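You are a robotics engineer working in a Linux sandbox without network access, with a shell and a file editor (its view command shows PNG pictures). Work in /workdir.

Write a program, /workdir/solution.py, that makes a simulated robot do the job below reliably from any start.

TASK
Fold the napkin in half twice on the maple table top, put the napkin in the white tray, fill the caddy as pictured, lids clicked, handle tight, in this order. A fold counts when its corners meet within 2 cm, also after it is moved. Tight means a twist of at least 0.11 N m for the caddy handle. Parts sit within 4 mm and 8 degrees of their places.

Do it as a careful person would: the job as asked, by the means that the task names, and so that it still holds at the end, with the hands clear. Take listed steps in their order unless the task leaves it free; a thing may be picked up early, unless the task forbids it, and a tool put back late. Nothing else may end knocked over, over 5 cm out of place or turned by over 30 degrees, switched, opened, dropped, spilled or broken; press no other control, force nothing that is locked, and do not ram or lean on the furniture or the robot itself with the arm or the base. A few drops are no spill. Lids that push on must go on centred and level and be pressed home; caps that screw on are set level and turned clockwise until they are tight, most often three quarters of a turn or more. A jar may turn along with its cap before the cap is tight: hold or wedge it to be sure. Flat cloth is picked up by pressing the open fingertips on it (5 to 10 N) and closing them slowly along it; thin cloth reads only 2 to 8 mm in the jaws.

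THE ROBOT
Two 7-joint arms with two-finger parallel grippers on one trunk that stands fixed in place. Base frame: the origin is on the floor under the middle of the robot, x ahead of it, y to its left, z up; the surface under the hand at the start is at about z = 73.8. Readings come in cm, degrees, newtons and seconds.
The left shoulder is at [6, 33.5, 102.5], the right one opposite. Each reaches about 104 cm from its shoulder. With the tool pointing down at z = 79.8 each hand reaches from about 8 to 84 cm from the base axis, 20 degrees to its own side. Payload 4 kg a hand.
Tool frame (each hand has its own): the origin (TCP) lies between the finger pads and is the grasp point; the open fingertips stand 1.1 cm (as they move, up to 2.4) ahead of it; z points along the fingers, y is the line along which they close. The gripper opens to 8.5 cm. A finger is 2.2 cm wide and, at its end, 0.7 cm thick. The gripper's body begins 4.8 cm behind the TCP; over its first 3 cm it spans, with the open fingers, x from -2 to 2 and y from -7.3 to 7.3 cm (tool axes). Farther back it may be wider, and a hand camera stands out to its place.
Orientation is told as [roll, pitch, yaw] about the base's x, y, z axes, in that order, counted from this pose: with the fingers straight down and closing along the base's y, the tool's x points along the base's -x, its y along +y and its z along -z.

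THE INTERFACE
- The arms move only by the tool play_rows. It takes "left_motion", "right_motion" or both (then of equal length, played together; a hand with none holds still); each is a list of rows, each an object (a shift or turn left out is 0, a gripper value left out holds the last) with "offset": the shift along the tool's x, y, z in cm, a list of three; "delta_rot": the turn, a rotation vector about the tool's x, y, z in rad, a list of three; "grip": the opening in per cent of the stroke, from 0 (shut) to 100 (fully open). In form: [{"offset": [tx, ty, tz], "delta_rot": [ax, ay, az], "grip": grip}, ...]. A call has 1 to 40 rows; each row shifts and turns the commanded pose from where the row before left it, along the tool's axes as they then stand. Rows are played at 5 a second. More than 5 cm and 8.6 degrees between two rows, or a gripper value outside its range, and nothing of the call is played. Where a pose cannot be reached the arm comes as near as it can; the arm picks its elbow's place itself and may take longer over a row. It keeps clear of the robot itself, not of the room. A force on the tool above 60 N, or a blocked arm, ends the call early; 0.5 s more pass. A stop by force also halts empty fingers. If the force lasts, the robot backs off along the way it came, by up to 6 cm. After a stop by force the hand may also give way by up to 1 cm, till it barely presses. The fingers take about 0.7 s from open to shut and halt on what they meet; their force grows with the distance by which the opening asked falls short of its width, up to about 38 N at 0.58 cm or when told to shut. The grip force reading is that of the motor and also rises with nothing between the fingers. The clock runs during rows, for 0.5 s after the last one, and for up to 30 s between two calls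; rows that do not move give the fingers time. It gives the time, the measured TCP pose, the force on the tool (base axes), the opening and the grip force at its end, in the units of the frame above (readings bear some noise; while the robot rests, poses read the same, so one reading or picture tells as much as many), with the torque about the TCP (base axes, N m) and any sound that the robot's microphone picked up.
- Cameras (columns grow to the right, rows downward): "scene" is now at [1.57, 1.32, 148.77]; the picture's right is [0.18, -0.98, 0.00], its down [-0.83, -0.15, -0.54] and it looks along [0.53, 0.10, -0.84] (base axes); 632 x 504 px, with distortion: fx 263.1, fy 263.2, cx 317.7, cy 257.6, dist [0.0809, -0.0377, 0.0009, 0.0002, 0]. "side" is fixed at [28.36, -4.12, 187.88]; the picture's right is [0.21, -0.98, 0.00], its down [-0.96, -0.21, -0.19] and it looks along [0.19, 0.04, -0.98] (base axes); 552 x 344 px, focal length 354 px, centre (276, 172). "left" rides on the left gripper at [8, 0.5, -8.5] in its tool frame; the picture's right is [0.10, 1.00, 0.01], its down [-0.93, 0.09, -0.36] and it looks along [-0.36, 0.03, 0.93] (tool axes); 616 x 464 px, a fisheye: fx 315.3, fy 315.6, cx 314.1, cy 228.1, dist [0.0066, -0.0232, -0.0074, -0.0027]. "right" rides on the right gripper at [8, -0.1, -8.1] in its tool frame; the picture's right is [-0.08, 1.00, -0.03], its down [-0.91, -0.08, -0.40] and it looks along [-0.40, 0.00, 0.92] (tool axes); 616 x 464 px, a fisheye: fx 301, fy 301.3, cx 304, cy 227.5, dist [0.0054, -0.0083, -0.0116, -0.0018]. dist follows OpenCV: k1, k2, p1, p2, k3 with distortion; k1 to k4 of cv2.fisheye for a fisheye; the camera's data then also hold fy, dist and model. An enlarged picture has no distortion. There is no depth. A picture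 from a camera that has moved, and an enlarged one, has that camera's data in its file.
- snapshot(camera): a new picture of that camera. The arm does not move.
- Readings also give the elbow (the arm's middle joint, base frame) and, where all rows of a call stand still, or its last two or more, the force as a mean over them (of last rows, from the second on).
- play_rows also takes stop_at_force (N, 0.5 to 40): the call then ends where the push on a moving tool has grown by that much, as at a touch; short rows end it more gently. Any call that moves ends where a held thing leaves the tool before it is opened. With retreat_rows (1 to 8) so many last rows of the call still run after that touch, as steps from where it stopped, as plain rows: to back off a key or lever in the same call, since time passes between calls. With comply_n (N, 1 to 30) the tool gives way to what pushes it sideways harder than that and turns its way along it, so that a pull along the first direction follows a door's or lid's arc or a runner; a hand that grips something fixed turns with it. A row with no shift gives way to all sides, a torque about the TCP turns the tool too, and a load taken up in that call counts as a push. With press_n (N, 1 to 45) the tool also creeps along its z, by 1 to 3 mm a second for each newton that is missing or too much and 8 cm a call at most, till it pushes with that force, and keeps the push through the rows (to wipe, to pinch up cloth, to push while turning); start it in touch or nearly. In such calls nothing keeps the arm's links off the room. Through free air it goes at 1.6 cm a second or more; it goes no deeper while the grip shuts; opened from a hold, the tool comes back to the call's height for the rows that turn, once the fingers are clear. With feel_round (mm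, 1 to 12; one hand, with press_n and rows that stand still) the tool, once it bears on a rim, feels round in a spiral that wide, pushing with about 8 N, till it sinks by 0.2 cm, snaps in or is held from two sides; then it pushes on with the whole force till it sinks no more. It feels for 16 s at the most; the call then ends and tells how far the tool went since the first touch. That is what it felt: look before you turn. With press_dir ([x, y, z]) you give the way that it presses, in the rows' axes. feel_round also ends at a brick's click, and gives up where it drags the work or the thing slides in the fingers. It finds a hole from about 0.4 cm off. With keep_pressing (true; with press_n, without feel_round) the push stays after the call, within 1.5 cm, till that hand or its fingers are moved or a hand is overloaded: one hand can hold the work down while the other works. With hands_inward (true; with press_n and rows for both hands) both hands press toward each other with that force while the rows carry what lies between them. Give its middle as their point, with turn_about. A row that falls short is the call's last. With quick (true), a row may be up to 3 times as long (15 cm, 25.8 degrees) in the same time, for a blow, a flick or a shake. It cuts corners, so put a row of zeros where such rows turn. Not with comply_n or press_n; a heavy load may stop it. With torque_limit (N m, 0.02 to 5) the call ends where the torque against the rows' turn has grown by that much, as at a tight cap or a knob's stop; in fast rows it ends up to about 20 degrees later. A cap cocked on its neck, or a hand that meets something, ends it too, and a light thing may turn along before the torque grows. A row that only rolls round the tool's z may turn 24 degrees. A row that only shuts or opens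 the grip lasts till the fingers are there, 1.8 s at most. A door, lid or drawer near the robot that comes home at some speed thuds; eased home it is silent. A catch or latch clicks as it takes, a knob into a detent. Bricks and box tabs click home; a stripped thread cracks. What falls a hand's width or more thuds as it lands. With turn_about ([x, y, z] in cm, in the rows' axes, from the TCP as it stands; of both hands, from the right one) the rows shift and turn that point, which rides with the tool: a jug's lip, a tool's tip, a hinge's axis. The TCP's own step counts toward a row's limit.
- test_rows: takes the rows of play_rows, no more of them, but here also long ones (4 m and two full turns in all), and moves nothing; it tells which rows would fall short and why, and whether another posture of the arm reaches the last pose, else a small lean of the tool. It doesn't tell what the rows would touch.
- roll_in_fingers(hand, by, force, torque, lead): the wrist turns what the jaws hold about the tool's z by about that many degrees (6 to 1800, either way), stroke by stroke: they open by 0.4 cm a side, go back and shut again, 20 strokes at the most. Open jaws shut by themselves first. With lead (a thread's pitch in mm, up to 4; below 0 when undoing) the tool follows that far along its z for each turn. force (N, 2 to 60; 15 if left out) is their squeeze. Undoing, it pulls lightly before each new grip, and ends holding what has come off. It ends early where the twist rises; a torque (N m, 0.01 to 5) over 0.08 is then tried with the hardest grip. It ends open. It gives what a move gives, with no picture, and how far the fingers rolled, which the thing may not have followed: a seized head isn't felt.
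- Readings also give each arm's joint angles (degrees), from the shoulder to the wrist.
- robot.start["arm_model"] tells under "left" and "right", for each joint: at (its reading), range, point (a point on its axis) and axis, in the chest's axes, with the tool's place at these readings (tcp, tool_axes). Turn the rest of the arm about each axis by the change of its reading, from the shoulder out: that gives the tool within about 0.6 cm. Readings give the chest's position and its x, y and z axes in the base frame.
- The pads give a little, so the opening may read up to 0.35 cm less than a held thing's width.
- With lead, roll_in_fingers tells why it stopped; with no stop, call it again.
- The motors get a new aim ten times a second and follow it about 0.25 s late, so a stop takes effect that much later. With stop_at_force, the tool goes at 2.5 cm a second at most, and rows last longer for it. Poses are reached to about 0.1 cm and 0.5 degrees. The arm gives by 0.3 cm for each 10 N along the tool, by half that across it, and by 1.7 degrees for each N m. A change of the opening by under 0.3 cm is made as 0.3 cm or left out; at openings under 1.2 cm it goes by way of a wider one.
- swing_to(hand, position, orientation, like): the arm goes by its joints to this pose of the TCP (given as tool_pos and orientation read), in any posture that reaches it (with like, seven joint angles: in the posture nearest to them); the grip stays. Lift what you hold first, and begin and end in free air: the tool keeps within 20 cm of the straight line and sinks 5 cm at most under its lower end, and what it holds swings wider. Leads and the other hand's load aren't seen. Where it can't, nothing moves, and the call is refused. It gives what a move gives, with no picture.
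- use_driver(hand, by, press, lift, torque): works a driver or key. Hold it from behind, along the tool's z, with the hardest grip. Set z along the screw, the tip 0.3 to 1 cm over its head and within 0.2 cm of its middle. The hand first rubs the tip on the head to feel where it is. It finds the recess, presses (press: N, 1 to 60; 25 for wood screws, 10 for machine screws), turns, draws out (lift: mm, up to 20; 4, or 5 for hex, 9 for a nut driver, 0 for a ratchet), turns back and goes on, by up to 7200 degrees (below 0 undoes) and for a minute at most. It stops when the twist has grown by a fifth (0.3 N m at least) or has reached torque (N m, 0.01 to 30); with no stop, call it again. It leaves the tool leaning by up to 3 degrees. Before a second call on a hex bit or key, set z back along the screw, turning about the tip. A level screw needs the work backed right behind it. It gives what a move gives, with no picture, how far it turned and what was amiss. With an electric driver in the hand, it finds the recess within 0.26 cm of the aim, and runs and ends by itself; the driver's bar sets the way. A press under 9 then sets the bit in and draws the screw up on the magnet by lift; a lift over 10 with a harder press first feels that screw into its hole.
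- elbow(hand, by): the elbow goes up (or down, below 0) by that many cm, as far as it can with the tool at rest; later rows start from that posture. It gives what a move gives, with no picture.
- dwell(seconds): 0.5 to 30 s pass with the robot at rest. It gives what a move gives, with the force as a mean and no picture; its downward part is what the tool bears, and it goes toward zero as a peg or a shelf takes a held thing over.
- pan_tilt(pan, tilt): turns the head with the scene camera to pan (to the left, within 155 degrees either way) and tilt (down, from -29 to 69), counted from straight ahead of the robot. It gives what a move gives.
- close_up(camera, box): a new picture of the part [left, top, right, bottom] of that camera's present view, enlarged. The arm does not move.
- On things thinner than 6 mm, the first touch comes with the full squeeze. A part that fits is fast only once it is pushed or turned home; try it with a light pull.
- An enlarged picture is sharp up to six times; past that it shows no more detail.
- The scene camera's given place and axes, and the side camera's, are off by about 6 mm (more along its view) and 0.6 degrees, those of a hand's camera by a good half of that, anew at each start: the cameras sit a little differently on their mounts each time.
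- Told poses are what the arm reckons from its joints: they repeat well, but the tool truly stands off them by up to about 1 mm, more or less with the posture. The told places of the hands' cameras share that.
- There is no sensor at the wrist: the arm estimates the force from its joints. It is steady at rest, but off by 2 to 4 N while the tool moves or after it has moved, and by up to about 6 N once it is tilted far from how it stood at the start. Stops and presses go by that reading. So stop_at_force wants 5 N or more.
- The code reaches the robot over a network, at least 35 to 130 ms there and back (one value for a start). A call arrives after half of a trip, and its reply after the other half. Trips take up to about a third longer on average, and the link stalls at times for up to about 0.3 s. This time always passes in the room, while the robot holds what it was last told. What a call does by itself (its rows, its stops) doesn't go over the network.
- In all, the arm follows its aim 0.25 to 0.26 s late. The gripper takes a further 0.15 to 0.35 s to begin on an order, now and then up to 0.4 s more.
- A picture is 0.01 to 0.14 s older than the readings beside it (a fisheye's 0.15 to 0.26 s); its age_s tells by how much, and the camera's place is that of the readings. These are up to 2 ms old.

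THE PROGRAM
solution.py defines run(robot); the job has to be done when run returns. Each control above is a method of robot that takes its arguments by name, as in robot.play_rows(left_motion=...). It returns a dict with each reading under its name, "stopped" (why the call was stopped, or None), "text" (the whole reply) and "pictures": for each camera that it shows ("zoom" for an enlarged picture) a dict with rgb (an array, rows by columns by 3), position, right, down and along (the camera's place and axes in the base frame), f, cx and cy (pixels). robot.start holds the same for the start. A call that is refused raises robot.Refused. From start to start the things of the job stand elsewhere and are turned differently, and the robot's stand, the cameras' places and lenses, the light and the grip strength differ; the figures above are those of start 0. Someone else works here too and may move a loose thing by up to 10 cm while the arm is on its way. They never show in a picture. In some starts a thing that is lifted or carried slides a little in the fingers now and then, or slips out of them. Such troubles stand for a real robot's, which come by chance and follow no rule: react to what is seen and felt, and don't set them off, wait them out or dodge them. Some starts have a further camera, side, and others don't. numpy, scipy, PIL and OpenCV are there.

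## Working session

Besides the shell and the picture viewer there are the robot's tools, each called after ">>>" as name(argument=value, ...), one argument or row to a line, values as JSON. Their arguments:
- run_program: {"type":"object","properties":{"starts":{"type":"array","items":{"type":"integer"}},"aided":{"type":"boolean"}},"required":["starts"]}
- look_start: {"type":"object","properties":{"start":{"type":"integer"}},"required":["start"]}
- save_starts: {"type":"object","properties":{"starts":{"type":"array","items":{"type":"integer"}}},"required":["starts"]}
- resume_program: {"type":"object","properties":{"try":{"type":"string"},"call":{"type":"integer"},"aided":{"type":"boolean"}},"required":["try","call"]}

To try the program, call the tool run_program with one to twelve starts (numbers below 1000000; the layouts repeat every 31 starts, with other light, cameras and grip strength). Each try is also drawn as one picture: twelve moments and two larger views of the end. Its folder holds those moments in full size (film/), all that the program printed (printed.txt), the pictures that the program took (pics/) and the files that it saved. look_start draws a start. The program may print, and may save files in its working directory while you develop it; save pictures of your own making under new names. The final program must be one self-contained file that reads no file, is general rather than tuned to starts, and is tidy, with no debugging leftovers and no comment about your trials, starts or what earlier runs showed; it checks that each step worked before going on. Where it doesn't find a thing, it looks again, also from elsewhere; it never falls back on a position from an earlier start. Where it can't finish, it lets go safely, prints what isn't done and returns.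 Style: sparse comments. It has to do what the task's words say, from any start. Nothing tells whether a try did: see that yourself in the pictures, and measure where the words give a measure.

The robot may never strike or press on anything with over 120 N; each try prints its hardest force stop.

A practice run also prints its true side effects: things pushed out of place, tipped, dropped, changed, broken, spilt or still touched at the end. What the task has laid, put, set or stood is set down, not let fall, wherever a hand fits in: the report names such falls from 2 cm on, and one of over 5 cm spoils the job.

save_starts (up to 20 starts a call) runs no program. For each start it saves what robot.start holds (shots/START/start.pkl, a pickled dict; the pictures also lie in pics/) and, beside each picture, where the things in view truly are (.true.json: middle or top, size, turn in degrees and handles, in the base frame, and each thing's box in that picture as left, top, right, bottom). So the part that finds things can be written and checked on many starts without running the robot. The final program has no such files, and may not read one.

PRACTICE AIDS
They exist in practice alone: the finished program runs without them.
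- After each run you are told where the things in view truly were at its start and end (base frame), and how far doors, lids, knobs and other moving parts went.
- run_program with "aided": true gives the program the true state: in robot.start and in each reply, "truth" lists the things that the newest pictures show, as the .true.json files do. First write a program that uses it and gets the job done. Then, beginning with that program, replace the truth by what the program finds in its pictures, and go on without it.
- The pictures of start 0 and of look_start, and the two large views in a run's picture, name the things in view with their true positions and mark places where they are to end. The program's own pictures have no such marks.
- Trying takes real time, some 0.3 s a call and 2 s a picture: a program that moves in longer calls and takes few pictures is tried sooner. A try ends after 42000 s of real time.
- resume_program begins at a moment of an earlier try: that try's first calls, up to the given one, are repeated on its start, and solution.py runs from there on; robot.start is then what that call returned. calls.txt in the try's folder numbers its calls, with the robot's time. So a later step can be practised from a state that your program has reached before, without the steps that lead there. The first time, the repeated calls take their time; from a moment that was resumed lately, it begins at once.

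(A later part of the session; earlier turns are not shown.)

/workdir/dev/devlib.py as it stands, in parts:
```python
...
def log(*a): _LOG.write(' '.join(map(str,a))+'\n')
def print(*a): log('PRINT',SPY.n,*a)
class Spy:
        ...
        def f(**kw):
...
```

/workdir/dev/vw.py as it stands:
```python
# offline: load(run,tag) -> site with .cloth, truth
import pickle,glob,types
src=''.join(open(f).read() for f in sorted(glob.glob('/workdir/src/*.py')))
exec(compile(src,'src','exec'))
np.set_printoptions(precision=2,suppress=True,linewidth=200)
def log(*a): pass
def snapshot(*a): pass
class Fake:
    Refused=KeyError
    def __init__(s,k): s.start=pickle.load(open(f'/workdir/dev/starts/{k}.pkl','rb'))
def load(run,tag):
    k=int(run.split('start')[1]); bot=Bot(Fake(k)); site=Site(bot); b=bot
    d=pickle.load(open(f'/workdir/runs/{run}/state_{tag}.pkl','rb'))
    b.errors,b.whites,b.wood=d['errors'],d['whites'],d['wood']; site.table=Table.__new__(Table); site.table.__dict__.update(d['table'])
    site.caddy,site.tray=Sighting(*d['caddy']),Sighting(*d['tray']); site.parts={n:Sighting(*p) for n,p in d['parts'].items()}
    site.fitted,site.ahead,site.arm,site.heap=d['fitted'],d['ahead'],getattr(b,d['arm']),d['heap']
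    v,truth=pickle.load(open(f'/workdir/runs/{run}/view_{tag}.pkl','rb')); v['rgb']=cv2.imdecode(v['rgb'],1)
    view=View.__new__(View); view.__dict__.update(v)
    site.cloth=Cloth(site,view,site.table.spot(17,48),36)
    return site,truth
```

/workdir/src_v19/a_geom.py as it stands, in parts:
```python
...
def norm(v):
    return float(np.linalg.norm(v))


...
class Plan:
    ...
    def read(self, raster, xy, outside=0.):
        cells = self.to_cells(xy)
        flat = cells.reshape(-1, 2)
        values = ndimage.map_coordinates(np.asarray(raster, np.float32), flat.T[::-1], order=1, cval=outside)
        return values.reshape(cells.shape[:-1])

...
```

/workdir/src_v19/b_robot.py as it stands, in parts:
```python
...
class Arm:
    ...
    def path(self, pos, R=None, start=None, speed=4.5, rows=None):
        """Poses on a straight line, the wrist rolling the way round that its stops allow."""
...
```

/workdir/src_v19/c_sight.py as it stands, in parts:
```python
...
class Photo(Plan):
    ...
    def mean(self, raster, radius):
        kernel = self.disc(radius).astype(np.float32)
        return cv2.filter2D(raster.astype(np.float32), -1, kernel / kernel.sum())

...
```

```bash
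cd /workdir; cat dev/f4.py; python3 dev/f4.py 148 2>&1 | cut -c1-200; python3 dev/f4.py 151 2>&1 | cut -c1-200
```

```text
# fold 2: each corner (along,across) relative to the true target corners before the take
exec(open('dev/vw.py').read()); import re,os,sys
C=lambda l:np.array([[float(v) for v in m] for m in re.findall(r'(-?[\d.]+),(-?[\d.]+),(-?[\d.]+)',l)])
print('run   hand| seen corner,target err(acr) | before mv | taken tip mv | pulled mv lo | over tip mv lo yaw | after mv lo')
for d in sorted(glob.glob('runs/*_start*')):
    if int(d[5:8])<int(sys.argv[1]) or not os.path.exists(d+'/log.txt'): continue
    L=open(d+'/log.txt').read().split('\n')
    for i,l in enumerate(L):
        if not l.startswith('  over') or not any(x.startswith('pull') for x in L[:i]): continue
        back=lambda s:next(x for x in L[i::-1] if x.startswith(s))
        tk=back('  taken'); tip0,*c0=C(tk); c0=np.array(c0)
        nap=back('NAP '); mid=C(nap); over=C(l); post=C(next(x for x in L[i:] if x.startswith('NAP ')))
        pk=back('packet'); pre=C(L[L.index(pk)-1]); hem=np.array(eval(pk[7:pk.index(']]')+2]))
        if len(post)<4: continue
        tb=Table.__new__(Table); tb.__dict__.update(pickle.load(open(f'{d}/state_{nap.split()[1]}.pkl','rb'))['table'])
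        h='L' if float(tk.split(' g ')[1].split()[0])<1 else 'R'
        m=re.search(h+r' (\[.*?\]) (\[.*?\])',next(x for x in L[i::-1] if 'play_rows' in x)); R=Rotation.from_euler('xyz',eval(m[2]),degrees=True).as_matrix()@TOOL_DOWN
        tip=tb.local(np.array(eval(m[1]))+2.35*R[:,2])
        mv=np.linalg.norm(c0-tip0,axis=1)<8; base=pre[~mv].mean(0)[:2]; cs,ts=hem[::1 if h=='L' else -1]
        u=unit(ts-cs); v=np.array([u[1],-u[0]]); v*=np.sign(v[0])
        a=lambda p:'%4.1f'%((np.atleast_2d(p).mean(0)[:2]-base)@v); b=lambda p:'%4.1f'%((np.atleast_2d(p).mean(0)[:2]-base)@u)
        print(d[5:].replace('_start','/').ljust(7),h,'|',a(ts),'|',a(pre[mv]),'z%4.1f'%pre[mv,2].mean(),'|',a(tip0),a(c0[mv]),'|',a(mid[mv]),a(mid[~mv]),'|',a(tip),a(over[mv]),a(over[~mv]),'|',a(post[mv]),a(post[~mv]),'   along: seen',b(ts),'pulled lo',b(mid[~mv]),'over',b(tip),b(over[mv]),b(over[~mv]),'after',b(post[mv]),b(post[~mv]))
run   hand| seen corner,target err(acr) | before mv | taken tip mv | pulled mv lo | over tip mv lo yaw | after mv lo
148/125 R | -0.4 |  0.5 z-0.8 |  0.6  0.4 |  1.5  0.6 |  1.0  0.3  0.6 |  0.6  0.5    along: seen  0.5 pulled lo -0.3 over -6.1 -4.7 -0.3 after -0.7 -0.2
148/126 R | -0.2 |  0.1 z-0.1 |  0.7  0.2 |  1.3  0.7 |  1.1  0.4  0.7 | -0.0  0.7    along: seen  0.4 pulled lo -0.5 over -6.2 -4.7 -0.5 after -0.4 -0.5
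148/128 R | -0.0 |  0.3 z-0.7 |  0.7  0.2 |  1.1  0.7 |  1.2 -0.0  0.7 |  0.3  0.6    along: seen  0.4 pulled lo -0.4 over -6.3 -4.9 -0.4 after -0.5 -0.4
148/129 R | -0.9 | -0.7 z-0.8 | -0.2 -0.6 |  0.2  0.7 |  0.3 -0.6  0.7 |  0.5  0.6    along: seen  0.5 pulled lo -0.2 over -6.1 -5.1 -0.2 after -0.6 -0.0
148/131 L | -0.2 |  0.5 z-1.4 |  1.0  0.2 |  1.2  0.6 |  1.5  0.2  0.5 |  2.1  0.5    along: seen  0.8 pulled lo -0.4 over -5.6 -4.3 -0.7 after -8.8 -0.7
148/131 L | -0.1 |  0.4 z-0.2 |  1.0  0.6 |  1.8  0.9 |  1.3  0.4  0.9 |  0.4  0.7    along: seen  0.6 pulled lo  0.2 over -5.9 -4.4  0.1 after -0.4  0.1
148/134 L | -0.4 |  0.3 z-0.8 |  0.9  0.2 |  1.4  0.6 |  1.2  0.2  0.6 |  0.6  0.5    along: seen  0.6 pulled lo -0.4 over -5.9 -5.2 -0.4 after -0.7 -0.3
148/135 R | -0.3 |  0.4 z-0.9 |  0.6  0.4 |  1.5  0.8 |  1.0 -0.0  0.8 | -0.2  0.8    along: seen  0.4 pulled lo -0.3 over -6.3 -4.8 -0.3 after -0.1 -0.3
148/136 R | -0.4 |  0.2 z-1.3 |  0.7  0.1 |  1.2  0.6 |  1.0  0.1  0.7 |  0.4  0.6    along: seen  0.3 pulled lo -0.2 over -6.3 -5.6 -0.1 after -1.0 -0.1
148/138 L | -0.3 |  0.2 z-0.7 |  0.6  0.1 |  1.2  0.9 |  1.0 -0.1  0.9 | -0.1  0.8    along: seen  0.5 pulled lo -0.3 over -6.2 -5.2 -0.3 after  0.0 -0.2
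148/138 L | -0.5 | -0.0 z-0.5 |  0.1  0.1 |  1.1  0.4 |  0.3 -0.3  0.4 |  0.3  0.4    along: seen  0.4 pulled lo -0.3 over -6.2 -5.2 -0.3 after -0.8 -0.3
151/155 L | -0.1 |  0.6 z-0.7 |  1.0  0.5 |  1.3  0.6 |  1.4  0.3  0.6 |  0.0  0.6    along: seen  0.5 pulled lo -0.3 over -6.0 -5.0 -0.3 after -0.2 -0.3
151/158 R |  0.1 |  0.2 z-0.3 |  0.9  0.2 |  1.5  0.6 |  1.3  0.3  0.7 |  3.0  0.7    along: seen  0.6 pulled lo -0.4 over -5.9 -4.4 -0.1 after -8.4 -0.1
151/161 L | -0.9 |  0.1 z-1.6 |  0.4 -0.1 |  0.9  0.4 |  0.7 -0.4  0.4 |  0.0  0.4    along: seen  0.4 pulled lo -0.2 over -6.3 -5.4 -0.1 after -1.0 -0.1
151/163 R | -0.1 |  0.4 z-1.2 |  0.8  0.3 |  1.0  0.5 |  1.5  0.2  0.5 |  0.9  0.4    along: seen  0.4 pulled lo -0.2 over -6.1 -5.0 -0.2 after -0.2 -0.2
151/164 L | -0.5 | -0.0 z-0.8 |  0.4 -0.2 |  0.4  0.5 |  1.2 -0.2  0.5 |  0.6  0.4    along: seen  0.2 pulled lo -0.3 over -6.4 -5.2 -0.3 after -0.7 -0.3
151/168 L | -0.0 |  0.3 z-1.0 |  0.7  0.4 |  1.6  1.1 |  1.1 -0.2  1.1 | -0.5  1.0    along: seen  0.2 pulled lo -0.3 over -6.4 -5.0 -0.2 after -1.5 -0.1
151/170 R | -0.6 |  0.1 z-0.9 |  0.4 -0.1 |  1.1  0.6 |  0.7 -0.5  0.6 |  0.3  0.4    along: seen  0.4 pulled lo -0.2 over -6.1 -5.2 -0.3 after  0.7 -0.2
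151/170 R | -0.1 |  0.4 z-0.8 |  0.7  0.3 |  1.4  0.3 |  1.0  0.2  0.3 | -0.1  0.2    along: seen  0.5 pulled lo -0.3 over -6.1 -5.2 -0.4 after -5.2 -0.4
151/170 R | -0.1 |  0.4 z-0.7 |  0.6  0.4 |  1.7  1.2 |  0.8 -0.1  1.2 |  0.2  1.1    along: seen  0.5 pulled lo -0.6 over -6.0 -5.0 -0.6 after  0.3 -0.5
151/170 R | -0.2 |  1.0 z-0.9 |  0.6  0.9 |  2.2  1.0 |  0.8  0.8  1.0 | -0.4  0.9    along: seen  1.0 pulled lo -0.0 over -5.6 -4.9 -0.1 after  0.3 -0.1
151/171 L | -0.2 |  0.6 z-1.1 |  0.8  0.4 |  1.5  1.2 |  0.9 -0.1  1.2 |  0.7  1.2    along: seen  0.7 pulled lo -0.1 over -5.8 -4.5 -0.1 after  1.2 -0.0
151/172 R |  0.0 |  0.6 z-0.9 |  1.0  0.5 |  1.6  0.4 |  1.3  0.4  0.4 | -0.1  0.4    along: seen  0.6 pulled lo -0.6 over -6.0 -4.8 -0.7 after  0.5 -0.6
151/185 R | -0.5 |  0.1 z-0.4 |  0.4  0.2 |  1.2  0.9 |  0.7 -0.2  0.9 | -0.4  0.8    along: seen  0.4 pulled lo -0.4 over -9.2 -8.5 -0.2 after -1.2 -0.2
run   hand| seen corner,target err(acr) | before mv | taken tip mv | pulled mv lo | over tip mv lo yaw | after mv lo
151/155 L | -0.1 |  0.6 z-0.7 |  1.0  0.5 |  1.3  0.6 |  1.4  0.3  0.6 |  0.0  0.6    along: seen  0.5 pulled lo -0.3 over -6.0 -5.0 -0.3 after -0.2 -0.3
151/158 R |  0.1 |  0.2 z-0.3 |  0.9  0.2 |  1.5  0.6 |  1.3  0.3  0.7 |  3.0  0.7    along: seen  0.6 pulled lo -0.4 over -5.9 -4.4 -0.1 after -8.4 -0.1
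151/161 L | -0.9 |  0.1 z-1.6 |  0.4 -0.1 |  0.9  0.4 |  0.7 -0.4  0.4 |  0.0  0.4    along: seen  0.4 pulled lo -0.2 over -6.3 -5.4 -0.1 after -1.0 -0.1
151/163 R | -0.1 |  0.4 z-1.2 |  0.8  0.3 |  1.0  0.5 |  1.5  0.2  0.5 |  0.9  0.4    along: seen  0.4 pulled lo -0.2 over -6.1 -5.0 -0.2 after -0.2 -0.2
151/164 L | -0.5 | -0.0 z-0.8 |  0.4 -0.2 |  0.4  0.5 |  1.2 -0.2  0.5 |  0.6  0.4    along: seen  0.2 pulled lo -0.3 over -6.4 -5.2 -0.3 after -0.7 -0.3
151/168 L | -0.0 |  0.3 z-1.0 |  0.7  0.4 |  1.6  1.1 |  1.1 -0.2  1.1 | -0.5  1.0    along: seen  0.2 pulled lo -0.3 over -6.4 -5.0 -0.2 after -1.5 -0.1
151/170 R | -0.6 |  0.1 z-0.9 |  0.4 -0.1 |  1.1  0.6 |  0.7 -0.5  0.6 |  0.3  0.4    along: seen  0.4 pulled lo -0.2 over -6.1 -5.2 -0.3 after  0.7 -0.2
151/170 R | -0.1 |  0.4 z-0.8 |  0.7  0.3 |  1.4  0.3 |  1.0  0.2  0.3 | -0.1  0.2    along: seen  0.5 pulled lo -0.3 over -6.1 -5.2 -0.4 after -5.2 -0.4
151/170 R | -0.1 |  0.4 z-0.7 |  0.6  0.4 |  1.7  1.2 |  0.8 -0.1  1.2 |  0.2  1.1    along: seen  0.5 pulled lo -0.6 over -6.0 -5.0 -0.6 after  0.3 -0.5
151/170 R | -0.2 |  1.0 z-0.9 |  0.6  0.9 |  2.2  1.0 |  0.8  0.8  1.0 | -0.4  0.9    along: seen  1.0 pulled lo -0.0 over -5.6 -4.9 -0.1 after  0.3 -0.1
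151/171 L | -0.2 |  0.6 z-1.1 |  0.8  0.4 |  1.5  1.2 |  0.9 -0.1  1.2 |  0.7  1.2    along: seen  0.7 pulled lo -0.1 over -5.8 -4.5 -0.1 after  1.2 -0.0
151/172 R |  0.0 |  0.6 z-0.9 |  1.0  0.5 |  1.6  0.4 |  1.3  0.4  0.4 | -0.1  0.4    along: seen  0.6 pulled lo -0.6 over -6.0 -4.8 -0.7 after  0.5 -0.6
151/185 R | -0.5 |  0.1 z-0.4 |  0.4  0.2 |  1.2  0.9 |  0.7 -0.2  0.9 | -0.4  0.8    along: seen  0.4 pulled lo -0.4 over -9.2 -8.5 -0.2 after -1.2 -0.2
```

```bash
cd /workdir && cat > dev/f5.py <<'E'
# fold 2 results: ply corners (along, across, z) relative to the lower pair's mean
import re,os,sys,glob,numpy as np
C=lambda l:np.array([[float(v) for v in m] for m in re.findall(r'(-?[\d.]+),(-?[\d.]+),(-?[\d.]+)',l)])
lo_,hi_=int(sys.argv[1]),int(sys.argv[2]) if len(sys.argv)>2 else 999
for d in sorted(glob.glob('runs/*_start*')):
    if not lo_<=int(d[5:8])<=hi_ or not os.path.exists(d+'/log.txt'): continue
    L=open(d+'/log.txt').read().split('\n')
    for i,l in enumerate(L):
        if not l.startswith('  over'): continue
        try:
            back=lambda s:next(x for x in L[i::-1] if x.startswith(s))
            tip0,*c0=C(back('  taken')); c0=np.array(c0); post=C(next(x for x in L[i:] if x.startswith('NAP ')))
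        except StopIteration: continue
        if len(post)<4: continue
        mv=np.linalg.norm(c0-tip0,axis=1)<8
        if mv.sum()!=2: continue
        u=(c0[~mv].mean(0)-c0[mv].mean(0))[:2]; u/=np.linalg.norm(u); v=np.array([u[1],-u[0]]); v*=np.sign(v[0])
        q=np.c_[(post[:,:2]-post[~mv,:2].mean(0))@np.array([u,v]).T,post[:,2]]
        a,b=(q[m][np.argsort(q[m][:,2])] for m in (~mv,mv)); f=lambda p:'%4.1f,%4.1f'%tuple(p[:2])
        P=[x for x in L if x.startswith('PARAMS')]
        print(d[5:].replace('_start','/').ljust(7),'spr %.1f'%np.linalg.norm(post[:,None]-post,axis=2).max(),'land',f(b.mean(0)),'low',f(a[1]-a[0]),'up',f(b[1]-b[0]),'z %.1f'%b[1,2],re.sub(r"'at': \[.*?\],?|['{} ]",'',P[0][7:])[:70] if P else '')
E
python3 dev/f5.py 120 147 | cut -c1-130
```

```text
120/15  spr 2.0 land -1.2,-0.2 low  0.4, 0.0 up -0.5, 0.4 z 1.3 
120/16  spr 1.0 land -0.5, 0.2 low  0.5, 0.3 up -0.4, 0.1 z 0.6 
120/2   spr 1.6 land -0.8,-0.0 low -0.2, 0.3 up -0.8,-0.2 z 1.0 
120/4   spr 0.7 land  0.3,-0.2 low  0.6, 0.4 up -0.2, 0.0 z 0.3 
120/6   spr 1.3 land -0.1, 0.3 low  0.2, 0.2 up -1.1,-0.8 z 0.4 
120/9   spr 1.5 land -0.9, 0.1 low -0.3, 0.1 up -0.7, 0.3 z 0.5 
122/11  spr 2.0 land -0.9,-0.8 low -0.1,-1.5 up  0.8,-0.2 z 0.4 
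122/20  spr 0.9 land -0.2,-0.1 low -0.1,-0.2 up -0.3,-0.3 z 0.7 
122/24  spr 0.8 land  0.5, 0.1 low  0.1, 0.2 up  0.1,-0.0 z 0.5 
122/28  spr 1.2 land  0.0,-0.5 low -0.1,-0.3 up -0.5,-0.1 z 0.8 
127/21  spr 2.6 land  1.2, 0.9 low -0.3,-0.7 up  0.2, 1.8 z 0.3 
128/28  spr 1.4 land  0.4,-0.9 low -0.1,-0.2 up -0.5, 0.1 z 0.9 
129/28  spr 1.4 land  0.3,-0.9 low -0.1,-0.3 up -0.7,-0.1 z 0.7 tow:1
131/21  spr 2.6 land  1.4, 1.2 low -0.2,-0.2 up  0.4, 1.2 z 0.4 
132/28  spr 1.9 land  1.0,-0.9 low -0.1,-0.2 up -1.2, 0.2 z 0.9 
133/28  spr 2.4 land  1.8,-0.2 low -0.1,-0.3 up -1.0,-0.3 z 0.8 arch:[[0.02,4],[0.08,7.3],[0.17,10],[0.29,12],[0.42,13.2],[0.53,13
134/28  spr 2.8 land  2.3,-0.3 low -0.2,-0.2 up -0.9,-0.4 z 0.6 arch:[[0.02,4],[0.08,7.3],[0.17,10],[0.29,12],[0.42,13.2],[0.53,13
135/27  spr 2.4 land  2.0,-0.2 low  0.3,-0.1 up -0.3, 0.8 z 0.3 arch:[[0.02,4],[0.08,7.3],[0.17,10],[0.29,12],[0.42,13.2],[0.53,13
136/27  spr 2.6 land  1.8, 0.5 low  0.2,-0.1 up -0.7, 2.5 z 0.2 arch:[[0.02,3.8],[0.08,6.8],[0.17,9.3],[0.29,11.2],[0.42,12.3],[0.
137/28  spr 1.2 land  0.5,-0.6 low -0.2,-0.2 up -0.5,-0.1 z 0.8 arch:[[0.02,3.8],[0.08,6.8],[0.17,9.3],[0.29,11.2],[0.42,12.3],[0.
138/12  spr 1.5 land -0.7,-0.9 low -0.1, 0.5 up -0.3,-0.2 z 0.3 
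138/6   spr 1.9 land  1.0,-1.2 low  0.3,-0.0 up -0.2, 0.4 z 0.1 
139/0   spr 0.7 land  0.0, 0.4 low  0.0, 0.3 up  0.7,-0.1 z 0.3 
139/1   spr 1.4 land  0.6, 0.7 low -0.1, 0.4 up -0.5,-0.3 z 0.2 
139/13  spr 1.0 land  0.4, 0.5 low  0.2, 0.2 up -0.3, 0.6 z 0.5 
139/15  spr 1.2 land  0.0, 0.6 low  0.1, 0.8 up -0.4, 0.3 z 0.6 
139/17  spr 1.3 land  0.7, 0.4 low  0.4, 0.4 up -0.5,-0.0 z 0.2 
139/25  spr 1.0 land -0.1,-0.0 low  0.0, 0.3 up -0.9,-0.5 z 0.8 
139/3   spr 2.0 land  0.8, 1.0 low -0.1, 0.1 up -0.3, 0.0 z 1.6 
139/6   spr 0.8 land  0.4,-0.2 low -0.4, 0.2 up -0.4,-0.1 z 0.3 
141/0   spr 2.0 land  0.4, 1.0 low -1.0, 0.1 up  0.0, 0.7 z 1.3 
141/12  spr 5.4 land -4.2, 0.8 low -0.3, 0.0 up -0.7, 0.4 z 2.5 
141/15  spr 1.8 land  0.2,-1.5 low -0.5,-0.0 up -1.1, 0.2 z 0.3 
141/18  spr 1.5 land  0.6,-0.9 low  0.5, 0.3 up  0.2, 0.8 z 0.2 
141/19  spr 1.6 land -0.2, 0.3 low  0.3, 0.4 up -0.8,-1.2 z 1.0 
141/23  spr 2.2 land -0.2,-1.1 low -1.2,-1.4 up -0.2, 0.1 z 1.0 
141/25  spr 1.6 land -0.6,-0.3 low -0.2, 0.2 up -1.1,-0.3 z 1.1 
141/26  spr 1.1 land -0.2,-0.6 low -0.0, 0.4 up -0.2,-0.3 z 0.7 
141/5   spr 7.3 land -6.2, 0.6 low  0.1, 0.9 up  1.9, 0.7 z 2.4 
141/8   spr 1.3 land -0.3, 0.5 low -0.1, 0.2 up -0.5, 0.1 z 1.0 
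142/27  spr 1.6 land -0.1, 1.0 low  0.2,-0.2 up -0.6, 0.8 z 0.5 short:[7.2,5.7],arch:[[0.02,3.8],[0.09,6.8],[0.19,9.3],[0.32,11.2]
143/28  spr 1.6 land -0.5, 0.2 low -0.1,-0.2 up -1.2,-0.3 z 1.0 short:[7.2,5.7],arch:[[0.02,3.8],[0.09,6.8],[0.19,9.3],[0.32,11.2]
144/27  spr 1.1 land -0.3, 0.4 low  0.2,-0.2 up -0.6, 0.7 z 0.5 short:[7.2,5.6],arch:[[0.02,3.8],[0.09,6.8],[0.19,9.3],[0.32,11.2]
145/28  spr 2.0 land -0.9,-0.4 low -0.1,-0.2 up -1.3,-0.4 z 0.9 short:[7.2,5.6],arch:[[0.02,3.8],[0.09,6.8],[0.19,9.3],[0.32,11.2]
146/27  spr 1.7 land  0.6, 1.2 low  0.2,-0.0 up  0.7, 0.1 z 0.5 short:[5.6,5.6],arch:[[0.02,3.8],[0.09,6.8],[0.19,9.3],[0.32,11.2]
147/28  spr 1.7 land -0.2,-0.3 low -0.0,-0.2 up -1.2,-0.0 z 1.2 short:[5.6,5.6],arch:[[0.02,3.8],[0.09,6.8],[0.19,9.3],[0.32,11.2]
--
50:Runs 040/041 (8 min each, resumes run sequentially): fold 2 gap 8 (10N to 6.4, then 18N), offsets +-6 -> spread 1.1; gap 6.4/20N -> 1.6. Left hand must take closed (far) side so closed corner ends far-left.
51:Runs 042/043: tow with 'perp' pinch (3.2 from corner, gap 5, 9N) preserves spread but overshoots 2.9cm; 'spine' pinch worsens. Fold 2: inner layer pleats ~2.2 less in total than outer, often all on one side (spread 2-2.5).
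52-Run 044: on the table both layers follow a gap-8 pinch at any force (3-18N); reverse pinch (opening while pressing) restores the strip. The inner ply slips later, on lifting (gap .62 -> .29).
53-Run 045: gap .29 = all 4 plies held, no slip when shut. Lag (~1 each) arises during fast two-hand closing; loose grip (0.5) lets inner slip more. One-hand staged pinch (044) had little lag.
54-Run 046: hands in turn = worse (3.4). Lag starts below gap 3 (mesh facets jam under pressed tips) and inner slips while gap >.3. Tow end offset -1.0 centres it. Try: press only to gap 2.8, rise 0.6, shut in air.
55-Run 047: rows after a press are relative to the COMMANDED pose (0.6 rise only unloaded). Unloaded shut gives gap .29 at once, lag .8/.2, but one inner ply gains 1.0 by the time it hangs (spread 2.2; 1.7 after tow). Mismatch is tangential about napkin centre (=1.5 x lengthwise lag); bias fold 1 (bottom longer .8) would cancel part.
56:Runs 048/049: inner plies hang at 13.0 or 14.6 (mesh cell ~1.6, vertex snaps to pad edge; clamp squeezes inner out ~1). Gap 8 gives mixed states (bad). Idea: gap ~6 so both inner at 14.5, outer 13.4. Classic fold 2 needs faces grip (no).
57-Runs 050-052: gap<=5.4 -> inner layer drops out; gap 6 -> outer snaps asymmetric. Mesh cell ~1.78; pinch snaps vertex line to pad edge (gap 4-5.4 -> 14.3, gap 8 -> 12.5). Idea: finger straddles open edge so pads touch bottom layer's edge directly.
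```

```bash
cd /workdir && python3 dev/f5.py 148 | cut -c1-130; for v in 13 14 15 16; do echo v$v; grep -h -E '^ARCH|SHORT.*=|short' src_v$v/i_napkin.py | head -3 | cut -c1-170; done
```

```text
148/125 spr 1.5 land -0.5, 0.0 low -0.5, 0.8 up -0.8,-0.5 z 1.0 
148/126 spr 1.2 land  0.2,-0.7 low -0.1, 0.2 up -0.9,-0.7 z 0.1 
148/128 spr 1.3 land -0.2,-0.3 low -0.4,-0.1 up -0.9,-0.4 z 0.8 
148/129 spr 1.3 land -0.6,-0.0 low  0.1, 1.2 up  0.9, 0.3 z 0.6 
148/131 spr 9.1 land -8.1, 1.6 low  0.3, 0.4 up  1.3,-0.2 z 1.6 
148/131 spr 1.1 land -0.5,-0.3 low -0.3, 0.3 up  0.9, 0.4 z 0.2 
148/134 spr 1.1 land -0.4, 0.1 low  0.2, 0.2 up -1.0,-0.1 z 0.4 
148/135 spr 1.2 land  0.2,-1.0 low  0.3, 0.2 up -0.3, 0.1 z 0.2 
148/136 spr 1.4 land -0.9,-0.3 low -0.1, 0.4 up -0.7,-0.3 z 0.7 
148/138 spr 1.6 land  0.2,-1.0 low  0.2, 0.5 up -1.4,-0.3 z 0.7 
148/138 spr 1.1 land -0.5,-0.1 low  0.1, 0.5 up -0.7,-0.4 z 0.5 
151/155 spr 0.8 land  0.1,-0.5 low  0.4, 0.2 up -0.3,-0.3 z 0.4 
151/158 spr 9.4 land -8.3, 2.3 low -0.3, 0.2 up  1.0, 0.0 z 2.0 
151/161 spr 1.9 land -0.9,-0.4 low  0.5, 1.7 up -0.6, 0.2 z 1.1 
151/163 spr 1.7 land  0.0, 0.5 low -0.6, 0.1 up -1.4,-0.7 z 0.8 
151/164 spr 1.4 land -0.3, 0.2 low -0.5, 0.7 up -0.7,-0.2 z 0.9 
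151/168 spr 2.6 land -1.3,-1.5 low -0.3, 0.1 up -1.2,-0.4 z 0.4 
151/170 spr 1.9 land  0.8,-0.1 low -0.1, 0.7 up -1.3, 1.2 z 0.5 
151/170 spr 6.1 land -4.9,-0.3 low -0.2, 0.1 up  1.6, 0.8 z 2.8 
151/170 spr 1.7 land  0.8,-0.9 low -0.2, 0.1 up -0.9,-0.1 z 0.6 
151/170 spr 2.6 land  0.5,-1.3 low  0.8,-0.0 up -1.8, 1.1 z 1.2 
151/171 spr 2.3 land  1.2,-0.4 low -0.2, 0.0 up -1.2, 1.5 z 0.3 
151/172 spr 1.5 land  1.1,-0.5 low  0.4, 0.1 up -0.2, 0.0 z 0.7 
151/185 spr 2.3 land -1.0,-1.2 low  0.7, 0.7 up  0.3, 0.6 z 0.0 
v13
ARCH = [(0.02, 4), (0.08, 7.3), (0.17, 10), (0.29, 11.8), (0.42, 12.5), (0.55, 12), (0.68, 9), (0.8, 5.8), (0.91, 3), (1, 1.4)]
        """The near corners of the draped napkin; none if an edge is turned over, which shortens the hem."""
v14
ARCH = [(0.02, 4), (0.08, 7.3), (0.17, 10), (0.29, 11.8), (0.42, 12.5), (0.55, 12), (0.68, 9), (0.8, 5.8), (0.91, 3), (1, 1.4)]
        """The near corners of the draped napkin; none if an edge is turned over, which shortens the hem."""
        """A deep strip has one short ply, which must overhang too; a shallow one has a hem that hangs out of sight."""
v15
ARCH = [(0.02, 3.8), (0.08, 6.8), (0.17, 9.3), (0.29, 11.2), (0.42, 12.2), (0.55, 12), (0.68, 10.4), (0.81, 7.8), (0.92, 4.8),
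    LEAN, SHORT = 50., (3.8, 3.0)
        """The near corners of the draped napkin; none if an edge is turned over, which shortens the hem."""
v16
ARCH = [(0.02, 3.8), (0.08, 6.8), (0.17, 9.3), (0.29, 11.2), (0.42, 12.2), (0.55, 12), (0.68, 10.4), (0.81, 7.8), (0.92, 4.8),
    LEAN, SHORT = 50., (4.0, 3.2)
        """The near corners of the draped napkin; none if an edge is turned over, which shortens the hem."""
```

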